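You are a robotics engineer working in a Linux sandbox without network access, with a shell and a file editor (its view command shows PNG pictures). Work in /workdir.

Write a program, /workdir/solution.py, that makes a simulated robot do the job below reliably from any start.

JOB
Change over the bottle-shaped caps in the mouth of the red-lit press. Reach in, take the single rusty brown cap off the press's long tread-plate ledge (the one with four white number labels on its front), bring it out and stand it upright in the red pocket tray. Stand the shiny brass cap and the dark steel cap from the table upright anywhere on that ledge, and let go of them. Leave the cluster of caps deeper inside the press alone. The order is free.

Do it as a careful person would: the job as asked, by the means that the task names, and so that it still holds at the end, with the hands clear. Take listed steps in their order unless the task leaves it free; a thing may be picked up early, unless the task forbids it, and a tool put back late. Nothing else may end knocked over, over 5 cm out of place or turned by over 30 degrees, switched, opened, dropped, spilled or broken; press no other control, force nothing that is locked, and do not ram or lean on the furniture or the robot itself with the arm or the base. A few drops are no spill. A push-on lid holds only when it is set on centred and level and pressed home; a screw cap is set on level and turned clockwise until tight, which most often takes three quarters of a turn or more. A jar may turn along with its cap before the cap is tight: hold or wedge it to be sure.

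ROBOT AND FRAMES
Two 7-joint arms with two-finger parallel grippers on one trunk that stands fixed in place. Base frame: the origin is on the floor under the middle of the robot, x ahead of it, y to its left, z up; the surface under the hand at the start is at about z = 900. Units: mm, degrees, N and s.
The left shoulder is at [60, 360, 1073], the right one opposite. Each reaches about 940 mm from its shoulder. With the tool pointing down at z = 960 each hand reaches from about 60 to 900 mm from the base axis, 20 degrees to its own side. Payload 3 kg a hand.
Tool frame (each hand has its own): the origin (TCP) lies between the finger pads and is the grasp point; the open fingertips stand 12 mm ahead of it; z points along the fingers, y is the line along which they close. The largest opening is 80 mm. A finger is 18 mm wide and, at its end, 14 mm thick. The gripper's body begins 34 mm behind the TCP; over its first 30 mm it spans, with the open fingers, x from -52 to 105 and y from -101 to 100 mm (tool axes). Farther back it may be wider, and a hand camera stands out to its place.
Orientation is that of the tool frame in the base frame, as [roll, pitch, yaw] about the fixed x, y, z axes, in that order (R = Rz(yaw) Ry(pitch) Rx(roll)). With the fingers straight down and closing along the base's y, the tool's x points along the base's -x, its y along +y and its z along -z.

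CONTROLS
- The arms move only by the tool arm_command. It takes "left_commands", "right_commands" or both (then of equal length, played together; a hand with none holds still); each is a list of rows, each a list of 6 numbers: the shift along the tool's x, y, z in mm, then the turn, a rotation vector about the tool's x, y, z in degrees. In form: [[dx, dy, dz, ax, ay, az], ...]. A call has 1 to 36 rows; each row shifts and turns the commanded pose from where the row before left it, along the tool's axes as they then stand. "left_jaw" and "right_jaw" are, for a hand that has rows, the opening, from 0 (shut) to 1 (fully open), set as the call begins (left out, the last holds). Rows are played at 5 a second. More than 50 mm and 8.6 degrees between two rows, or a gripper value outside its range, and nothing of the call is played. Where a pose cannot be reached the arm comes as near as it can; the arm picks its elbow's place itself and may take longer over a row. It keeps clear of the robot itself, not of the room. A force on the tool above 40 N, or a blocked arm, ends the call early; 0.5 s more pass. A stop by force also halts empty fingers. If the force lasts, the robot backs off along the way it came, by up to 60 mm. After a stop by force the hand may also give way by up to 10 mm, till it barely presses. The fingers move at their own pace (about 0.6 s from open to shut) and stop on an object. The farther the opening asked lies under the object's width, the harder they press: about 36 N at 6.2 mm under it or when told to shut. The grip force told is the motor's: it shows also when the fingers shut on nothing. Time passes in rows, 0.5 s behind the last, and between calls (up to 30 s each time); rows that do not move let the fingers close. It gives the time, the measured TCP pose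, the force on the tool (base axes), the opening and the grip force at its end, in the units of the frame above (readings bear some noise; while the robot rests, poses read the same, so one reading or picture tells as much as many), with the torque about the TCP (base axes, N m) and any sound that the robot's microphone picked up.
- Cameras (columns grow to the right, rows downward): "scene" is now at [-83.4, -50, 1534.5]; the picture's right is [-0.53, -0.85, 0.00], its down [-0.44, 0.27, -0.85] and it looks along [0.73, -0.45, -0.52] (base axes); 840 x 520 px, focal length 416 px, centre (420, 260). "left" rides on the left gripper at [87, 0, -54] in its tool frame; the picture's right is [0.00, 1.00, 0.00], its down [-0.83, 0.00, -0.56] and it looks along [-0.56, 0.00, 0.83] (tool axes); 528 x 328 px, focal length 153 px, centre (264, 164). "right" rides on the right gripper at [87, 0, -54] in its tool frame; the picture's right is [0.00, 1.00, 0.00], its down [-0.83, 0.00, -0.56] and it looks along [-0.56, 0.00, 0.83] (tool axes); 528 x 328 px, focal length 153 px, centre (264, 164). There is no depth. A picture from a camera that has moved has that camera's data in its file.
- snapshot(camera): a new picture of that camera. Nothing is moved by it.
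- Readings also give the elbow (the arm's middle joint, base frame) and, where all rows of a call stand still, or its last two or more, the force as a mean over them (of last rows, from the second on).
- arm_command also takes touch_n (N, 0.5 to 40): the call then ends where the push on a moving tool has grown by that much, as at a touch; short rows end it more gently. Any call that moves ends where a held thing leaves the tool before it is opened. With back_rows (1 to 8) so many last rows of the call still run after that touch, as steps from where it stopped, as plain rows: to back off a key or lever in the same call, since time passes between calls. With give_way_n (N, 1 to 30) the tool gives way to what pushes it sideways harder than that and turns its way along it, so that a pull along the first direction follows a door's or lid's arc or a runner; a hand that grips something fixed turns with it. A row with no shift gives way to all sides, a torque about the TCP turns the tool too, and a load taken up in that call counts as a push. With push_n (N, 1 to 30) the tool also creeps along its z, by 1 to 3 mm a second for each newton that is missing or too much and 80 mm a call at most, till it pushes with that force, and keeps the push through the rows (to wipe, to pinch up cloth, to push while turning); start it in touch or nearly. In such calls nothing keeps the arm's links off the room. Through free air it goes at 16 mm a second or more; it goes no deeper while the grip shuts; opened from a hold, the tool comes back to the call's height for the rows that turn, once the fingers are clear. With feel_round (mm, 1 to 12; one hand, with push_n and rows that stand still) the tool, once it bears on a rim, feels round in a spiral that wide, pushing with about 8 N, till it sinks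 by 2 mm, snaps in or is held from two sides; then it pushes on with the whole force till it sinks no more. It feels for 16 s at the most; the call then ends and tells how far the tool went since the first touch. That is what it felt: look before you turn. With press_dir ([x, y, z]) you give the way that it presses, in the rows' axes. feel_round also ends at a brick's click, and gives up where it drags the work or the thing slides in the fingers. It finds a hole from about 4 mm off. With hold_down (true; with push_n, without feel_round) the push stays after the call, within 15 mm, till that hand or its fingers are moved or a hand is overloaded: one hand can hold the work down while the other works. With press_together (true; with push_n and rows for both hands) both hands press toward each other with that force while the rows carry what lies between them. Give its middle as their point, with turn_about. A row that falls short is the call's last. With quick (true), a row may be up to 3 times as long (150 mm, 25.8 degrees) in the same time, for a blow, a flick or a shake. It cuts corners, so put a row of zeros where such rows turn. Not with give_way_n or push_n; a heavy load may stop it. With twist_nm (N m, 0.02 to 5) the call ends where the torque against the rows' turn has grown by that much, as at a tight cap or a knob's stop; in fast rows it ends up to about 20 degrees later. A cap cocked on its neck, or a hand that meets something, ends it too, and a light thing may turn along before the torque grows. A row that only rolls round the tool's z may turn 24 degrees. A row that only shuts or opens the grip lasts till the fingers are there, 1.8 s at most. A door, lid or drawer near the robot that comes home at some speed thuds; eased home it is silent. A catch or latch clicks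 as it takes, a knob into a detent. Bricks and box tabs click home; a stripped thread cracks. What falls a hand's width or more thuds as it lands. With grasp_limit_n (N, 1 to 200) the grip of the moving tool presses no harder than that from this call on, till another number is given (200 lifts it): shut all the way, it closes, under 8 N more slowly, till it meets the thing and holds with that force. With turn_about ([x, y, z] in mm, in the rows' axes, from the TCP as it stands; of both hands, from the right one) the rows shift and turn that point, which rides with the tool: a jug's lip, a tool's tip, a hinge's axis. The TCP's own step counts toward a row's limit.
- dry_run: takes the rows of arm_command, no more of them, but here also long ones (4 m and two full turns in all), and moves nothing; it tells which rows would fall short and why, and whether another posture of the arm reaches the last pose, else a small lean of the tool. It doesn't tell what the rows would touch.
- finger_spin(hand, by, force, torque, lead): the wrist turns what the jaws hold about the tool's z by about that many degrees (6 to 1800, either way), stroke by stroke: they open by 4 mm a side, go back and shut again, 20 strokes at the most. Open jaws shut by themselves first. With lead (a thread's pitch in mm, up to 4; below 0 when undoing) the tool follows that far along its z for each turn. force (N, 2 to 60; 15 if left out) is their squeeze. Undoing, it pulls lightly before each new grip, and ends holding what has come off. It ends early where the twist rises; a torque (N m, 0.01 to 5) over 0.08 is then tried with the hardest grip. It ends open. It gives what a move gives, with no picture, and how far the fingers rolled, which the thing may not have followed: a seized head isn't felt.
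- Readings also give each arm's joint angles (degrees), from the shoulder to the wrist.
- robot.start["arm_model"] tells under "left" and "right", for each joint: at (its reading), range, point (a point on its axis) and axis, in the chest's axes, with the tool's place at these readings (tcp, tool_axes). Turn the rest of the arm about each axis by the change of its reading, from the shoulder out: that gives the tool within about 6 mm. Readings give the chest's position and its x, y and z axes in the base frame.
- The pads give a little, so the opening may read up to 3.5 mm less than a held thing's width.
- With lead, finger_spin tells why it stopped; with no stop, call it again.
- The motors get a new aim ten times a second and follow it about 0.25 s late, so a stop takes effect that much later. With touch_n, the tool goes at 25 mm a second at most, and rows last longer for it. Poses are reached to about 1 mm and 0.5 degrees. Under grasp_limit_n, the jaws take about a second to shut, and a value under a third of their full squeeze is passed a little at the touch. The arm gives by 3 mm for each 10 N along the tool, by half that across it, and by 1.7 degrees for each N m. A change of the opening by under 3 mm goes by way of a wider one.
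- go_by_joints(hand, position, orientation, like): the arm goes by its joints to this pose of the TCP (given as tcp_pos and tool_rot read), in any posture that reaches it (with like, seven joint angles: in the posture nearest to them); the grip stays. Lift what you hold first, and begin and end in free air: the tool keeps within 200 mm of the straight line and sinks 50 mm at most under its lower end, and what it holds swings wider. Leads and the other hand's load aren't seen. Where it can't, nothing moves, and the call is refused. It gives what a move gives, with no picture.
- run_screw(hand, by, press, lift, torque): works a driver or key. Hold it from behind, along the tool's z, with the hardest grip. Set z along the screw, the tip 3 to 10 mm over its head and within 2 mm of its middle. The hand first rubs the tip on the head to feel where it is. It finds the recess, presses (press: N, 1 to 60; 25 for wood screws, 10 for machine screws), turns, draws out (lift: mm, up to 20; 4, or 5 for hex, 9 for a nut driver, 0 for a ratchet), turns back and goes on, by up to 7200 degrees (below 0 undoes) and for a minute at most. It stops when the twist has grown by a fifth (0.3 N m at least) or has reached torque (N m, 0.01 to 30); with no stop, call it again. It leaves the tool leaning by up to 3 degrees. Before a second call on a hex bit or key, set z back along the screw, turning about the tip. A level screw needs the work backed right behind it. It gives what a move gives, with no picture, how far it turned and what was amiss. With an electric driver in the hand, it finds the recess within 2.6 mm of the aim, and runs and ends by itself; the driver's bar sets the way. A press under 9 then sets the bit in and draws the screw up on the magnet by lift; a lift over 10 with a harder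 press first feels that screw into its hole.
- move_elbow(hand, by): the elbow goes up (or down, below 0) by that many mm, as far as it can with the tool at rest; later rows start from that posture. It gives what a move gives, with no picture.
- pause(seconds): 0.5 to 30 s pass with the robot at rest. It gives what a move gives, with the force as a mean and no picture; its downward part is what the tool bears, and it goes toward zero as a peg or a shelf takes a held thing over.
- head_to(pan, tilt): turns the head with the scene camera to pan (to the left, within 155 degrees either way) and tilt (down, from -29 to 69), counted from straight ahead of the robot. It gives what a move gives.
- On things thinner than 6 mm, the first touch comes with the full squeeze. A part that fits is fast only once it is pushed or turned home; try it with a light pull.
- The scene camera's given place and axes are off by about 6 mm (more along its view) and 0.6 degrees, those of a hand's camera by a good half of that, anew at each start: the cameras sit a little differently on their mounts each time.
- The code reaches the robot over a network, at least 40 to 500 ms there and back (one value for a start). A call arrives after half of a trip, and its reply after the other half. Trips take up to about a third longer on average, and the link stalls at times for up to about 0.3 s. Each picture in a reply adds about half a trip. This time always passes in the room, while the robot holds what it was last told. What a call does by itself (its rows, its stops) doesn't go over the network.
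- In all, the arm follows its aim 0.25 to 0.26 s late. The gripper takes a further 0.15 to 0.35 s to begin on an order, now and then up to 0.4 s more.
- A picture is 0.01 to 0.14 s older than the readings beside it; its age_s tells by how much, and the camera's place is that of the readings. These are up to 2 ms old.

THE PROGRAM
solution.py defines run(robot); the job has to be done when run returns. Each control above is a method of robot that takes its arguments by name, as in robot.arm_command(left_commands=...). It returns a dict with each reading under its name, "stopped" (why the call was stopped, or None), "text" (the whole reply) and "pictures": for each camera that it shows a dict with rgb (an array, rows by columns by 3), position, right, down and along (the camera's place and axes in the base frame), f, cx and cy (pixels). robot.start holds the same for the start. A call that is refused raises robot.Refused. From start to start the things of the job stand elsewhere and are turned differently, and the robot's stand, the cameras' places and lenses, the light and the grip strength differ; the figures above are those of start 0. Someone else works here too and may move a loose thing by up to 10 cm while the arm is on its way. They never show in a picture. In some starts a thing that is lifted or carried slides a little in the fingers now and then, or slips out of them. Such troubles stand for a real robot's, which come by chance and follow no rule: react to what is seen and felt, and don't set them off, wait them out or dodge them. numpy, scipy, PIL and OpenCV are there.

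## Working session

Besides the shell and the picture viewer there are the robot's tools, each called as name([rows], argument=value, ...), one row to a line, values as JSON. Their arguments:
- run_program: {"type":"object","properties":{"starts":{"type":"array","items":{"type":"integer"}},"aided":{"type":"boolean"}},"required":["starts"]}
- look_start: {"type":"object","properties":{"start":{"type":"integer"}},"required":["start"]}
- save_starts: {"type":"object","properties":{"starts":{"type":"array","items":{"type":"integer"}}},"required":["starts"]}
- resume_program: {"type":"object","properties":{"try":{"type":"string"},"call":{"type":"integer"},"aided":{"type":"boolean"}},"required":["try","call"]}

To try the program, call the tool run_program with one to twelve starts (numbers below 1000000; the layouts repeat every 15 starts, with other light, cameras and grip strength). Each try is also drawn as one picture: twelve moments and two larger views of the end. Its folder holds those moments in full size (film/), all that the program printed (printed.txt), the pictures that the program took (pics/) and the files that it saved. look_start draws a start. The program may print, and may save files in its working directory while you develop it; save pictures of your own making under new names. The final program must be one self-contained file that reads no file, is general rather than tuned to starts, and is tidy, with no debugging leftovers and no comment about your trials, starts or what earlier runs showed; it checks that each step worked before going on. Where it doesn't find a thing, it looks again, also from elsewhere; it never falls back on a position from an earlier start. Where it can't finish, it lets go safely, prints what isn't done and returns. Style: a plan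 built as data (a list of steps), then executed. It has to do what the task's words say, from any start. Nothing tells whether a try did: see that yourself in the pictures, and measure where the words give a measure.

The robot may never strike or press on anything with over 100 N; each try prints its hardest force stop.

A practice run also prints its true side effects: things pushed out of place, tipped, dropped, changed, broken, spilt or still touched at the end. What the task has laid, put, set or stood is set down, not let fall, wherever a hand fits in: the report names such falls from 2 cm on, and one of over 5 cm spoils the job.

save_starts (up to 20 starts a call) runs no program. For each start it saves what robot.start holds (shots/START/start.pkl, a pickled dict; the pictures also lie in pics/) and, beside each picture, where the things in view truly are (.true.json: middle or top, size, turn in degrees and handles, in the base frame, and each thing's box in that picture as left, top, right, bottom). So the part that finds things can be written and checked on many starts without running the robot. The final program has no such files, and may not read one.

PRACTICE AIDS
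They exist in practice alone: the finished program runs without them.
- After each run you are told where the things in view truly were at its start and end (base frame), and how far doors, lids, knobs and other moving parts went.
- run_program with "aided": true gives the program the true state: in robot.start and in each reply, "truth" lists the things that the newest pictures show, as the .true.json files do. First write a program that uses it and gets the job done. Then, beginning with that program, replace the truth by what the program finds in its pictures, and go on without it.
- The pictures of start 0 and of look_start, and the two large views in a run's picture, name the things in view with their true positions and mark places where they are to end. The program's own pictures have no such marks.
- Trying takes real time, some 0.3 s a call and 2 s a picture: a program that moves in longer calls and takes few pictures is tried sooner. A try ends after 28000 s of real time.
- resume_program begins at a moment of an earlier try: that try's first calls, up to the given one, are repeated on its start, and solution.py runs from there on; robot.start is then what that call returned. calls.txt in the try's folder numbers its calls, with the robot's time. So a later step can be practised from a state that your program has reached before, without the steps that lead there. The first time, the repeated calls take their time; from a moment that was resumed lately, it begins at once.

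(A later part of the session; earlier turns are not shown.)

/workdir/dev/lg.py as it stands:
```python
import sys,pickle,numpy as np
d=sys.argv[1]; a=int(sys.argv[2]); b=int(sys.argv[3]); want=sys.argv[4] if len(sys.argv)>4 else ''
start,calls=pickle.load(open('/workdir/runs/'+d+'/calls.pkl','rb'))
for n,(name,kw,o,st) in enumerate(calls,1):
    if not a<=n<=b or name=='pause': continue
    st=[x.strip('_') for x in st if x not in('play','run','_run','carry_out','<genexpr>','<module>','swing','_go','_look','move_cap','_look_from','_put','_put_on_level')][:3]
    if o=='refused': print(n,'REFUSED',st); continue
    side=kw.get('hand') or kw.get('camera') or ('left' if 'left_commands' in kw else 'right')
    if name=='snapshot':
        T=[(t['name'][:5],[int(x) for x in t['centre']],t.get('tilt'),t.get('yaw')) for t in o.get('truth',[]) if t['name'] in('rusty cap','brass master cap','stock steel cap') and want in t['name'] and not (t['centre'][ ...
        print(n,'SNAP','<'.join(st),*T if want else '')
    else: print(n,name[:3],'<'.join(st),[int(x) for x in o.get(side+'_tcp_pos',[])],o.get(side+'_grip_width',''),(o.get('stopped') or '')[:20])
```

```bash
cd /workdir/dev; python lg.py 018_start121 1 200 steel | cut -c1-110 | grep -v "set_jaw<rec" | awk 'NR<16 || NR>30'
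```

```text
1 arm glide<find_places [279, 450, 1440] 79.9 
2 arm glide<find_places [279, -447, 1441] 79.5 
3 go_ calibrate_camera [385, -376, 1144] 79.5 
5 SNAP calibrate_camera ('stock', [907, -622, 934], 90, -148.0)
6 go_ calibrate_camera [346, -447, 1021] 79.5 
8 SNAP calibrate_camera ('stock', [907, -622, 934], 90, -148.0)
9 go_ calibrate_camera [346, -414, 1096] 79.5 
10 go_ calibrate_camera [354, -324, 1021] 79.5 
12 SNAP calibrate_camera ('stock', [907, -622, 934], 90, -148.0)
13 go_ calibrate_camera [342, -389, 988] 79.5 stopped (right hand)
15 go_ calibrate_camera [387, -376, 1145] 79.5 
17 SNAP calibrate_camera ('stock', [907, -622, 934], 90, -148.0)
18 go_ calibrate_camera [345, -451, 1021] 79.5 
20 SNAP calibrate_camera ('stock', [907, -622, 934], 90, -148.0)
21 go_ calibrate_camera [363, -335, 1021] 79.5 
43 go_ search<locate [513, -537, 1127] 79.5 
44 go_ search<locate [506, -546, 1158] 79.5 
46 SNAP search<locate ('stock', [907, -622, 934], 90, -148.0)
47 go_ inspect<search<locate [741, -625, 1097] 79.5 
48 go_ inspect<search<locate [822, -625, 1016] 79.5 
50 SNAP inspect<search<locate ('stock', [907, -622, 934], 90, -148.0)
51 go_ inspect<search<locate [747, -578, 984] 79.5 
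52 go_ inspect<search<locate [728, -550, 1043] 79.5 
53 go_ inspect<search<locate [803, -524, 976] 79.5 
55 SNAP inspect<search<locate ('stock', [907, -622, 934], 90, -148.0)
56 go_ go_to_grasp<pick [775, -490, 972] 79.5 
58 SNAP pick ('stock', [907, -622, 934], 90, -148.0)
59 arm set_jaw<close_on_lying<pick [775, -489, 973] 61.8 
60 arm glide<close_on_lying<pick [864, -574, 951] 61.8 
61 arm creep<close_on_lying<pick [894, -604, 942] 61.8 
62 arm set_jaw<grip<close_on_lying [894, -605, 943] 36.8 
63 arm glide<pick [894, -604, 955] 36.8 
64 arm glide<pick [775, -490, 973] 36.4 
66 SNAP check_hold<pick ('stock', [789, -504, 962], 95, -116.0)
67 arm creep<let_go [776, -491, 930] 36.4 stopped in row 22 (r
68 arm set_jaw<release<let_go [776, -491, 930] 79.9 
69 arm glide<release<let_go [713, -432, 989] 79.9 
70 arm glide<recover<let_go [776, -487, 975] 79.9 
72 go_ go_to_grasp<pick [569, -317, 1085] 79.9 
73 go_ go_to_grasp<pick [367, -148, 1025] 79.9 
75 SNAP pick ('stock', [789, -505, 918], 90, -135.0)
76 arm glide<close_on_standing<pick [320, -203, 946] 79.9 
78 SNAP close_on_standing<pick ('stock', [789, -505, 918], 90, -135.0)
79 arm glide<close_on_standing<pick [321, -204, 944] 79.9 
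80 arm set_jaw<grip<close_on_standing [321, -204, 944] 36.5 
81 arm glide<pick [320, -204, 985] 36.5 
82 arm glide<pick [368, -148, 1055] 36.5 
84 SNAP check_hold<pick ('stock', [789, -505, 918], 90, -135.0)
85 go_ hover<put_on_ledge [628, -170, 1213] 36.5 
86 go_ hover<put_on_ledge [813, -351, 1320] 36.1 
88 SNAP check_hold<hover<put_on_ledge ('stock', [789, -505, 918], 90, -135.0)
89 arm glide<hover<put_on_ledge [885, -353, 1253] 36.1 
90 arm creep<touch_down<put_on_ledge [884, -352, 1210] 36.1 stopped in row 24 (r
91 arm set_jaw<release<put_on_ledge [884, -352, 1211] 79.8 
92 arm glide<release<put_on_ledge [814, -351, 1291] 79.8 
94 SNAP release<put_on_ledge ('stock', [789, -505, 918], 90, -135.0)
95 go_ check_cap [785, -353, 1303] 79.8 
97 SNAP check_cap ('stock', [789, -505, 918], 90, -135.0)
98 go_ inspect<locate [699, -421, 1168] 79.8 
99 go_ inspect<locate [719, -475, 1040] 79.8 
101 SNAP inspect<locate<check_cap ('stock', [789, -505, 918], 90, -135.0)
102 go_ inspect<locate [681, -534, 1023] 79.8 
103 go_ inspect<locate [669, -552, 1044] 79.8 
104 go_ inspect<locate [678, -577, 977] 79.8 
106 SNAP inspect<locate<check_cap ('stock', [789, -505, 918], 90, -135.0)
107 go_ go_to_grasp<pick<check_cap [673, -536, 1039] 79.8 
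108 go_ go_to_grasp<pick<check_cap [690, -515, 1006] 79.8 
109 go_ go_to_grasp<pick<check_cap [746, -460, 1017] 79.8 
111 SNAP pick<check_cap ('stock', [789, -505, 918], 90, -135.0)
112 arm set_jaw<close_on_lying<pick [745, -460, 1017] 54.1 
113 arm glide<close_on_lying<pick [763, -480, 958] 54.1 
114 arm creep<close_on_lying<pick [778, -494, 921] 54.1 
115 arm set_jaw<grip<close_on_lying [778, -494, 921] 36.6 
116 arm glide<pick<check_cap [778, -495, 962] 36.6 
117 arm glide<pick<check_cap [742, -460, 1048] 36.5 
119 SNAP check_hold<pick<check_cap ('stock', [752, -471, 1044], 93, -126.0)
120 go_ hover<put_on_table [566, -11, 1050] 36.5 
122 SNAP check_hold<hover<put_on_table ('stock', [581, -11, 1045], 93, -79.0)
123 arm glide<hover<put_on_table [614, -10, 964] 36.5 
124 arm creep<touch_down<put_on_table [613, -9, 923] 36.5 stopped in row 23 (r
125 arm set_jaw<release<put_on_table [614, -9, 923] 79.9 
126 arm glide<release<put_on_table [567, -8, 1021] 79.9 
127 go_ inspect<locate [555, -8, 1039] 79.9 
129 SNAP inspect<locate<check_cap ('stock', [627, -10, 918], 90, -89.0)
130 go_ inspect<locate [489, 34, 977] 79.9 
132 SNAP inspect<locate<check_cap ('stock', [627, -10, 918], 90, -89.0)
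133 go_ go_to_grasp<pick<check_cap [543, 15, 1066] 79.9 
134 go_ go_to_grasp<pick<check_cap [655, -11, 1027] 79.9 
136 SNAP pick<check_cap ('stock', [627, -10, 918], 90, -89.0)
137 arm set_jaw<close_on_lying<pick [655, -11, 1027] 53.9 
138 arm glide<close_on_lying<pick [644, -10, 964] 53.9 
139 arm creep<close_on_lying<pick [637, -12, 918] 53.9 
140 arm set_jaw<grip<close_on_lying [637, -12, 918] 37.0 
141 arm glide<pick<check_cap [636, -12, 959] 0.0 stopped in row 5 (ri
142 arm glide<recover [654, -13, 1027] 0.0 
144 go_ search<locate [497, 99, 1159] 79.9 
146 SNAP search<locate<check_cap ('stock', [611, -13, 918], 90, -94.0)
147 go_ inspect<search<locate [538, -12, 1039] 79.9 
149 SNAP inspect<search<locate ('stock', [611, -13, 918], 90, -94.0)
150 go_ inspect<search<locate [473, 31, 977] 79.9 
152 SNAP inspect<search<locate ('stock', [611, -13, 918], 90, -94.0)
153 go_ go_to_grasp<pick<check_cap [563, -8, 1066] 79.9 
154 go_ go_to_grasp<pick<check_cap [638, -14, 1027] 79.9 
156 SNAP pick<check_cap ('stock', [611, -13, 918], 90, -94.0)
157 arm set_jaw<close_on_lying<pick [638, -14, 1027] 54.0 
158 arm glide<close_on_lying<pick [627, -12, 963] 54.0 
159 arm creep<close_on_lying<pick [621, -15, 918] 54.0 
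160 arm set_jaw<grip<close_on_lying [621, -15, 919] 36.8 
161 arm glide<pick<check_cap [621, -13, 961] 36.8 
162 arm glide<pick<check_cap [638, -16, 1054] 0.0 stopped in row 7 (ri
163 arm glide<recover [638, -16, 1028] 0.0 
165 go_ search<locate [497, -100, 1159] 79.8 
167 SNAP search<locate<check_cap ('stock', [696, 152, 918], 90, -162.0)
168 go_ choose_hand<inspect<search [479, -300, 1328] 79.8 
169 go_ choose_hand<inspect<search [280, -449, 1440] 79.8 
170 go_ choose_hand<inspect<search [498, 360, 1145] 79.9 
172 SNAP choose_hand<inspect<search ('stock', [696, 152, 918], 90, -162.0)
173 go_ inspect<search<locate [590, 294, 1074] 79.9 
174 go_ inspect<search<locate [617, 168, 1039] 79.9 
176 SNAP inspect<search<locate ('stock', [696, 152, 918], 90, -162.0)
177 go_ inspect<search<locate [585, 107, 1049] 79.9 
178 go_ inspect<search<locate [591, 82, 977] 79.9 
180 SNAP inspect<search<locate ('stock', [696, 152, 918], 90, -162.0)
181 go_ go_to_grasp<pick<check_cap [611, 118, 1057] 79.9 
182 go_ go_to_grasp<pick<check_cap [690, 163, 1029] 79.9 
184 SNAP pick<check_cap ('stock', [696, 152, 918], 90, -162.0)
185 arm set_jaw<close_on_lying<pick [690, 163, 1029] 53.8 
186 arm glide<close_on_lying<pick [691, 164, 964] 53.8 
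187 arm creep<close_on_lying<pick [690, 164, 917] 53.8 
188 arm set_jaw<grip<close_on_lying [690, 164, 917] 36.6 
189 arm glide<pick<check_cap [690, 164, 960] 36.6 
190 arm glide<pick<check_cap [688, 164, 1060] 36.6 
192 SNAP check_hold<pick<check_cap ('stock', [692, 151, 1060], 90, -161.0)
193 arm creep<let_go [691, 162, 934] 33.3 stopped in row 29 (l
194 arm set_jaw<release<let_go [691, 163, 934] 79.7 
195 arm glide<release<let_go [691, 164, 1042] 79.7 
196 arm glide<recover<let_go [689, 161, 1029] 79.7 
198 go_ choose_hand<check_cap [280, 450, 1440] 79.7 
199 go_ check_cap [394, -365, 1038] 79.8 
```

```bash
cd /workdir/dev; wc -l src/*.py; cat build.sh; cat src/10_head.py
```

```text
  216 src/10_head.py
  274 src/20_arm.py
  253 src/30_view.py
   51 src/32_ledge.py
  219 src/34_caps.py
  151 src/38_routes.py
  556 src/40_job.py
 1720 total
#!/bin/bash
cd /workdir/dev
python - "$@" <<'P'
import sys,glob
s="\n\n\n".join(open(f).read().strip("\n") for f in sorted(glob.glob('src/*.py')))+"\n"
if len(sys.argv)>1: s+=open('devwrap.py').read()
compile(s,'solution.py','exec'); open('/workdir/solution.py','w').write(s); print(len(s.splitlines()),'lines')
P
"""Change over the caps of the red-lit press.

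The rusty cap goes from the ledge into a pocket of the red tray; the brass cap
and the steel cap go from the table onto the ledge. One arm does the work, with
the hand tilted so that it reaches the ledge and its camera looks down on the
cap. Units are mm, degrees and N, in the base frame unless said otherwise.
"""
from contextlib import suppress
from dataclasses import dataclass
from functools import cache
from itertools import chain, cycle, islice, product
from operator import itemgetter
from typing import Callable

import cv2
import numpy as np
from scipy.ndimage import distance_transform_edt, map_coordinates
from scipy.sparse.csgraph import dijkstra
from scipy.spatial.transform import Rotation

UP = np.array([0.0, 0.0, 1.0])
LEVEL = np.array([1.0, 1.0, 0.0])

# Sizes of the things. Where they stand is measured anew in every run.
TABLE_Z = 900.0
LEDGE_Z = 1166.0
LEDGE_HALF = np.array([60.0, 480.0])
GLOW_REACH = 280.0
POCKET_Z = TABLE_Z + 6.0
TRAY_HALF = np.array([68.0, 116.0])
TRAY_BODY_HALF = np.array([68.0, 99.0])
TRAY_HEIGHT = 30.0
POCKET_HALF = np.array([23.0, 23.0])
POCKET_RIM = 26.0
POCKETS = [(x, y) for x in (-31.5, 31.5) for y in (-63.0, 0.0, 63.0)]
CAP_RADIUS = 18.2
CAP_HEIGHT = 78.0
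OPEN, SHUT = 80.0, 0.0
PARKING = np.array([280.0, 450.0, 1440.0])


class Setback(Exception):
    """A step went wrong; it may be tried again after a fresh look."""


class Slip(Setback):
    """The cap has moved in the fingers, or has left them."""


class Unreachable(Setback):
    """None of the routes on offer can be taken."""


# ---------------------------------------------------------------- geometry

def unit(v):
    return v / np.linalg.norm(v, axis=-1, keepdims=True)


def heading(degrees):
    return np.array([np.cos(np.radians(degrees)), np.sin(np.radians(degrees)), 0.0])


def azimuth_of(vector):
    return np.degrees(np.arctan2(vector[1], vector[0]))


def about_z(degrees):
    return np.column_stack([heading(degrees), heading(degrees + 90), UP])


def outside(beyond):
    """The signed distance from a solid, given how far a point lies beyond each pair of its faces."""
    return np.linalg.norm(np.maximum(beyond, 0), axis=-1) + np.minimum(beyond.max(-1), 0)


def tilted(azimuth, tilt):
    """Tool axes with the fingers leaning from straight down toward azimuth, camera on top."""
    sin, cos = np.sin(np.radians(tilt)), np.cos(np.radians(tilt))
    x = cos * heading(azimuth) + sin * UP
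    z = sin * heading(azimuth) - cos * UP
    return np.column_stack([x, np.cross(z, x), z])


@dataclass
class Pose:
    """An origin and the axes (as columns) of a frame."""
    origin: np.ndarray
    axes: np.ndarray

    @staticmethod
    def level(x, y, z, yaw):
        return Pose(np.array([x, y, z], float), about_z(yaw))

    @property
    def yaw(self):
        return azimuth_of(self.axes[:, 0])

    def out_of(self, local):
        return np.asarray(local) @ self.axes.T + self.origin

    def into(self, points):
        return (np.asarray(points) - self.origin) @ self.axes

    def shifted(self, by):
        return Pose(self.origin + by, self.axes)


@dataclass
class Cap:
    """The middle of a cap's foot, and the direction from there to its neck."""
    foot: np.ndarray
    axis: np.ndarray

    @staticmethod
    def around(middle, axis):
        return Cap(middle - axis * CAP_HEIGHT / 2, axis)

    @property
    def middle(self):
        return self.foot + self.axis * CAP_HEIGHT / 2

    @property
    def top(self):
        return self.foot + self.axis * CAP_HEIGHT

    @property
    def upright(self):
        return self.axis[2] > np.cos(np.radians(12))

    def shifted(self, by):
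        return Cap(self.foot + by, self.axis)

    def out_of(self, frame):
        return Cap(frame.out_of(self.foot), frame.axes @ self.axis)

    def into(self, frame):
        return Cap(frame.into(self.foot), self.axis @ frame.axes)

    def distance(self, points):
        height = (points - self.foot) @ self.axis
        radial = np.linalg.norm(points - self.foot - height[..., None] * self.axis, axis=-1)
        return np.min([outside(np.stack([radial - radius, np.abs(height - top / 2) - top / 2], -1))
                       for radius, top in ((CAP_RADIUS + 2, 60), (11, CAP_HEIGHT + 1))], 0)


@dataclass
class Box:
    """An obstacle."""
    centre: Pose
    half: np.ndarray

    @staticmethod
    def within(frame, low, high):
        low, high = np.array(low, float), np.array(high, float)
        return Box(Pose(frame.out_of((low + high) / 2), frame.axes), (high - low) / 2)

    def distance(self, points):
        return outside(np.abs(self.centre.into(points)) - self.half)


def room(obstacles, points):
    """How far each point is from the nearest obstacle."""
    return np.min([obstacle.distance(points) for obstacle in obstacles], 0)


# The hand's camera in the tool frame, and a finger's sections from its tip back:
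# z, inner and outer y from the pad's face, and half its width in x.
HAND_CAMERA = Pose(np.array([87.0, 0.0, -54.0]), np.array([[0, -0.8257, -0.564], [1, 0, 0], [0, -0.564, 0.8257]]))
FINGER = [(12, 0, 14, 9), (-10, 0, 15, 9), (-24, 6, 25, 11), (-40, 6, 36, 12)]


def furniture(ledge):
    """What is fixed in the cell, set out from the middle of the ledge's top."""
    table = TABLE_Z - LEDGE_Z
    spans = [
        ((-700, -2000, table - 60), (500, 2000, table)),            # table top
        ((-76, -510, -56), (75, 530, 0)),                           # ledge
        ((-76, -510, 0), (-69, 530, 20)),                           # lip along its front
        ((-76, -510, 0), (75, -495, 20)),                           # lips at its ends
        ((-76, 510, 0), (75, 530, 20)),
        ((50, -540, table), (500, 700, -50)),                       # bins below it
        ((85, -700, table), (500, 700, 45)),                        # chutes behind it
        ((130, -700, table), (500, 700, 900)),                      # inside of the press
        ((-300, 540, table), (130, 900, 900)),                      # post and hoses
        ((-850, 620, table), (-540, 1100, 10)),                     # control desk
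        ((-720, -850, table), (-495, -650, 90)),                    # height gauge
        ((-465, -840, table), (-230, -660, table + 28)),            # scale
        ((-25, -810, table), (130, -555, table + 18)),              # foot plate of the press
        ((-700, -2000, table), (500, -890, 90)),                    # pan and stands
    ]
    return [Box.within(ledge, low, high) for low, high in spans] + start_buttons(ledge)


def start_buttons(ledge):
    table = TABLE_Z - LEDGE_Z
    return [Box.within(ledge, (-408, y - 38, table), (-332, y + 38, table + 78)) for y in (-255, 255)]


def brinks(ledge):
    """The edges over which a cap could roll."""
    table = TABLE_Z - LEDGE_Z
    return [Box.within(ledge, (-900, -2000, table), (-650, 2000, table + 60)),
            Box.within(ledge, (40, -510, 0), (90, 530, 60))]


def table_space(ledge):
    """Where loose things may be on the table."""
    return Box.within(ledge, (-700, -890, TABLE_Z - LEDGE_Z), (50, 620, TABLE_Z - LEDGE_Z + 85))


def ledge_space(ledge):
    """Where loose things may be on the ledge."""
    return Box.within(ledge, (-80, -505, 0), (85, 525, 85))
```

```bash
cd /workdir/dev; cat src/20_arm.py
```

```text
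# ------------------------------------------------- kinematics and planning

def hand_balls(opening, held=None):
    """Balls (x, y, z, radius) that cover the gripper, its camera, the wrist and a held cap, in the tool frame."""
    palm = [(x, y, z, 12) for x in (-40, -8, 24) for y in np.linspace(-89, 89, 9) for z in (-50, -75, -100)]
    fingers = [(0, side * (opening / 2 + y), z, radius)
               for side in (-1, 1) for y, z, radius in ((7, 3, 12), (12, -14, 13), (18, -30, 14))]
    behind = [(87, 0, -56, 24), (55, 0, -72, 20), (0, 0, -135, 60), (0, 0, -190, 55), (0, 0, -235, 55)]
    load = [(*(held.foot + held.axis * height), CAP_RADIUS + 3) for height in (12, 36, 60)] if held else []
    return np.array(palm + fingers + behind + load, float)


OPEN_HAND = hand_balls(OPEN)


class Arm:
    """Kinematics of one arm, for many postures at once (joint angles in radians)."""

    def __init__(self, model, chest):
        self.at = np.radians(model["at"])
        self.low, self.high = np.radians(model["range"]).T
        self.points = np.array(model["point"]) + chest
        self.axes = unit(np.array(model["axis"]))
        self.tcp = np.array(model["tcp"]) + chest
        self.tool = Rotation.from_matrix(np.transpose(model["tool_axes"])).as_matrix()
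        self.shoulder = self.points[0]

    def forward(self, q):
        """TCP, tool axes, and each joint's point and axis."""
        q = np.atleast_2d(q)
        turn, shift = np.tile(np.eye(3), (len(q), 1, 1)), np.zeros((len(q), 3))
        points, axes = [], []
        for point, axis, angle in zip(self.points, self.axes, (q - self.at).T[..., None, None]):
            points.append(turn @ point + shift)
            axes.append(turn @ axis)
            cross = np.cross(np.eye(3), axis)
            turn = turn @ (np.eye(3) + np.sin(angle) * cross + (1 - np.cos(angle)) * (cross @ cross))
            shift = points[-1] - turn @ point
        return turn @ self.tcp + shift, turn @ self.tool, np.stack(points, 1), np.stack(axes, 1)

    def pose(self, q):
        tcp, tool, _, _ = self.forward(q)
        return Pose(tcp[0], tool[0])

    def solve(self, origins, tool_axes, seeds, rounds=30):
        """The postures near the seeds that reach the poses, and which of them do."""
        q = np.array(seeds, float, ndmin=2)
        for _ in range(rounds):
            tcp, tool, points, axes = self.forward(q)
            turn = Rotation.from_matrix(tool_axes @ tool.transpose(0, 2, 1)).as_rotvec()
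            error = np.hstack([(origins - tcp) / 300, turn])
            effect = np.concatenate([np.cross(axes, tcp[:, None] - points) / 300, axes], 2)
            damped = effect.transpose(0, 2, 1) @ effect + 1e-3 * np.eye(6)
            step = (effect @ np.linalg.solve(damped, error[..., None]))[..., 0]
            step *= 0.5 / np.maximum(0.5, np.abs(step).max(1, keepdims=True))
            q = np.clip(q + step, self.low + 0.05, self.high - 0.05)
        return q, np.linalg.norm(error, axis=1) < 4e-3

    def leeway(self, q):
        """Degrees to the nearest joint limit or to a stretched elbow."""
        limits = np.minimum(q - self.low, self.high - q).min(1)
        return np.minimum(np.degrees(limits), np.degrees(q[:, 3]) - 30)

    def balls(self, q, on_tool=OPEN_HAND):
        """Centres and radii of the balls on the tool, and of balls that cover the links."""
        tcp, tool, points, axes = self.forward(q)
        elbow, wrist, hinge = points[:, 3], points[:, 4], axes[:, 5]
        links = [elbow + (wrist - elbow) * part for part in (0, 0.25, 0.5, 0.75, 1)]
        links += [wrist + 70 * hinge, wrist - 70 * hinge]
        centres = np.hstack([tcp[:, None] + on_tool[:, :3] @ tool.transpose(0, 2, 1), np.stack(links, 1)])
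        return centres, np.r_[on_tool[:, 3], [70] * 5, [58] * 2]

    def as_boxes(self, q):
        """This arm as obstacles for the other one."""
        centres, radii = self.balls(q)
        _, _, points, _ = self.forward(q)
        parts = [(centre, radius) for centre, radius in zip(centres[0], radii) if radius > 20]
        parts += [((self.shoulder + points[0, 3]) / 2, 75), (self.pose(q).out_of([0, 0, -50]), 100)]
        return [Box(Pose(centre, np.eye(3)), np.full(3, 0.9 * radius)) for centre, radius in parts]

    def pedestal(self):
        return Box.within(Pose(self.shoulder, np.eye(3)), (-90, -80, -400), (70, 80, 70))


class Planner:
    """Finds postures and ways for one arm among obstacles."""
    SEEDS = np.random.default_rng(0).uniform(
        np.radians([-80, -30, -50, 40, -90, 10, -200]), np.radians([80, 50, 50, 150, 90, 130, 100]), (24, 7))
    LEAST_GAP = 3.0
    TRAVEL_WEIGHTS = np.array([1.0, 1.0, 1.0, 0.5, 0.7, 0.3, 0.2])
    DETOURS = [(x, 0, z) for x, z in ((0, 80), (-80, 80), (-70, 0), (-140, 0), (-220, 50), (0, 160), (-80, 160),
                                      (-160, 160), (80, 160), (-80, 260), (-200, 260), (80, 260))]

    def __init__(self, arm, on_tool, obstacles):
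        self.arm, self.on_tool, self.obstacles = arm, on_tool, obstacles

    def gaps(self, q):
        """The gap to each obstacle (rows) in each posture (columns)."""
        centres, radii = self.arm.balls(q, self.on_tool)
        return np.array([(obstacle.distance(centres) - radii).min(1) for obstacle in self.obstacles])

    def hand_gap(self, pose):
        return (room(self.obstacles, pose.out_of(self.on_tool[:, :3])) - self.on_tool[:, 3]).min()

    def posture_cost(self, q, now):
        _, _, points, _ = self.arm.forward(q)
        low_elbow = np.maximum(self.arm.shoulder[2] + 150 - points[:, 3, 2], 0)
        twisted = np.maximum(np.degrees(np.abs(q[:, [0, 2, 4]])) - 60, 0).sum(1)
        cramped = np.maximum(22 - self.arm.leeway(q), 0)
        return 4 * np.abs(q - now) @ self.TRAVEL_WEIGHTS + 0.1 * low_elbow + 0.15 * twisted + 1.5 * cramped

    def rank(self, routes, penalties, now):
        """The routes that can be followed, best first, as (cost, index, first posture).

        A route is a list of tool poses, followed in straight lines; all are equally long.
        """
        origins = np.array([[pose.origin for pose in route] for route in routes])
        axes = np.array([[pose.axes for pose in route] for route in routes])
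        seeds = np.vstack([now, self.SEEDS])
        index = np.repeat(np.arange(len(routes)), len(seeds))
        q, reached = self.arm.solve(origins[index, -1], axes[index, -1], np.tile(seeds, (len(routes), 1)))
        cost = np.where(reached, self.posture_cost(q, now), np.inf).reshape(len(routes), -1)
        keep = (np.argsort(cost, 1)[:, :max(3, 300 // len(routes))] + len(seeds) * np.arange(len(routes))[:, None]).ravel()
        keep = keep[reached[keep]]
        if not len(keep):
            return []
        q, index = q[keep], index[keep]
        cost, gap, good = self.posture_cost(q, now), self.gaps(q).min(0), self.arm.leeway(q) > 6
        for leg in range(origins.shape[1] - 1, 0, -1):
            for part in (1 / 3, 2 / 3, 1):
                origin = origins[index, leg] * (1 - part) + origins[index, leg - 1] * part
                q, reached = self.arm.solve(origin, axes[index, leg - 1], q, 8)
                good &= reached & (self.arm.leeway(q) > 6)
                gap = np.minimum(gap, self.gaps(q).min(0))
        cost += 1.5 * np.maximum(22 - gap, 0) + np.array(penalties)[index]
        return [(cost[k], index[k], q[k]) for k in np.argsort(cost) if good[k] and gap[k] >= self.LEAST_GAP]

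    def choices(self, offers, now):
        """Of some (route, penalty), those that can be followed, about best first, as (route, first posture)."""
        roomy = (offer for offer in sorted(offers, key=lambda offer: offer[1])
                 if min(map(self.hand_gap, offer[0])) >= self.LEAST_GAP)
        while batch := list(islice(roomy, 150)):
            for _, index, posture in self.rank(*zip(*batch), now)[:12]:
                yield batch[index][0], posture

    def way(self, start, goal, margin):
        """Postures that lead from start to goal clear of the obstacles; none if no way is found.

        The way keeps a margin from each obstacle, or less from those that are close at its ends.
        """
        ends = self.gaps(np.array([start, goal])).min(1)
        wanted = np.minimum(margin * np.minimum(ends / 50, 1), ends - 4)[:, None]

        @cache
        def clear(a, b):
            return (self.gaps(np.linspace(nodes[a], nodes[b], 25)) >= wanted).all()

        nodes = np.array([start, goal])
        if clear(0, 1):
            return [goal]
        seeds = np.repeat(np.linspace(start, goal, 5), len(self.DETOURS), 0)
        tcp, tool, _, _ = self.arm.forward(seeds)
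        q, reached = self.arm.solve(tcp + np.tile(self.DETOURS, (5, 1)), tool, seeds)
        nodes = np.vstack([nodes, q[reached & (self.gaps(q) >= wanted).all(0)]])
        lengths = np.abs(nodes[:, None] - nodes) @ self.TRAVEL_WEIGHTS + 1.0
        for _ in range(150):
            onward = dijkstra(lengths, indices=1, return_predecessors=True)[1]
            if onward[0] < 0:
                break
            legs = [(0, onward[0])]
            while legs[-1][1] != 1:
                legs.append((legs[-1][1], onward[legs[-1][1]]))
            blocked = [leg for leg in legs if not clear(*leg)]
            if not blocked:
                return [nodes[b] for _, b in legs]
            for a, b in blocked:
                lengths[a, b] = lengths[b, a] = np.inf
        return []


# ------------------------------------------------------------ robot's hand

class Hand:
    """One arm of the real robot: moves that are checked, and its latest readings."""
    STILL = [0.0] * 6

    def __init__(self, robot, side):
        self.robot, self.side = robot, side
        self.readings = robot.start
        self.arm = Arm(robot.start["arm_model"][side], np.array(robot.start["chest position"]))
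        self.parking = Pose(PARKING * (1, np.sign(self.arm.shoulder[1]), 1), tilted(180, 0))
        self.home = self.arm.shoulder * LEVEL + (370, 0, TABLE_Z)     # where on the table it works most easily
        self.lens = {}      # what is known of its camera
        self.gripping = False

    def read(self, name):
        return np.array(self.readings[f"{self.side}_{name}"])

    @property
    def pose(self):
        return Pose(self.read("tcp_pos"), Rotation.from_euler("xyz", self.read("tool_rot"), degrees=True).as_matrix())

    @property
    def joints(self):
        return np.radians(self.read("joint angles"))

    @property
    def width(self):
        return float(self.read("grip_width"))

    @property
    def holding(self):
        return self.gripping and self.width > 8

    def take(self, readings):
        """Keeps new readings; tells whether the call was stopped."""
        self.readings = readings
        if self.gripping and not self.holding:
            raise Slip("the fingers are empty")
        return readings["stopped"] is not None

    def rest(self, seconds=0.5):
        self.take(self.robot.pause(seconds=seconds))

    def play(self, rows, **options):
        return self.take(self.robot.arm_command(**{f"{self.side}_commands": rows}, **options))

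    def set_jaw(self, opening):
        self.gripping = False
        self.play([self.STILL] * 5, **{f"{self.side}_jaw": opening / OPEN})

    def grip(self):
        self.set_jaw(SHUT)
        if abs(self.width - 2 * CAP_RADIUS) > 5:
            raise Setback("the fingers did not close on the cap's body")
        self.gripping = True

    def rows_to(self, goal, step):
        now = self.pose
        shift = goal.origin - now.origin
        turn = Rotation.from_matrix(now.axes.T @ goal.axes).as_rotvec()
        count = int(np.clip(np.ceil(max(np.linalg.norm(shift) / step, np.degrees(np.linalg.norm(turn)) / 5)), 1, 34))
        axes = [now.axes @ Rotation.from_rotvec(turn * k / count).as_matrix() for k in range(count)]
        return [np.r_[shift @ at / count, np.degrees(turn) / count].tolist() for at in axes]

    def glide(self, goal, step=20.0):
        """Goes in a straight line."""
        if self.play(self.rows_to(goal, step) + [self.STILL] * 2):
            raise Setback(self.readings["stopped"])
        if np.linalg.norm(self.pose.origin - goal.origin) > 6:
            raise Setback("the arm fell short of its aim")

    def creep(self, goal, step=2.0, touch=3.0):
        """Goes gently in a straight line till it touches; tells whether it did."""
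        return self.play(self.rows_to(goal, step), touch_n=touch)

    def swing(self, goal):
        """Goes by its joints to a posture, in pieces so that it keeps to the planned way; False if refused."""
        start = self.joints
        pieces = int(np.ceil(np.abs(goal - start).max() / np.radians(100)))
        for piece in range(1, pieces + 1):
            q = start + (goal - start) * piece / pieces
            pose = self.arm.pose(q)
            angles = Rotation.from_matrix(pose.axes).as_euler("xyz", degrees=True)
            try:
                readings = self.robot.go_by_joints(hand=self.side, position=pose.origin.tolist(),
                                                   orientation=angles.tolist(), like=np.degrees(q).tolist())
            except self.robot.Refused:
                return False
            if self.take(readings):
                raise Setback(readings["stopped"])
        return True
```

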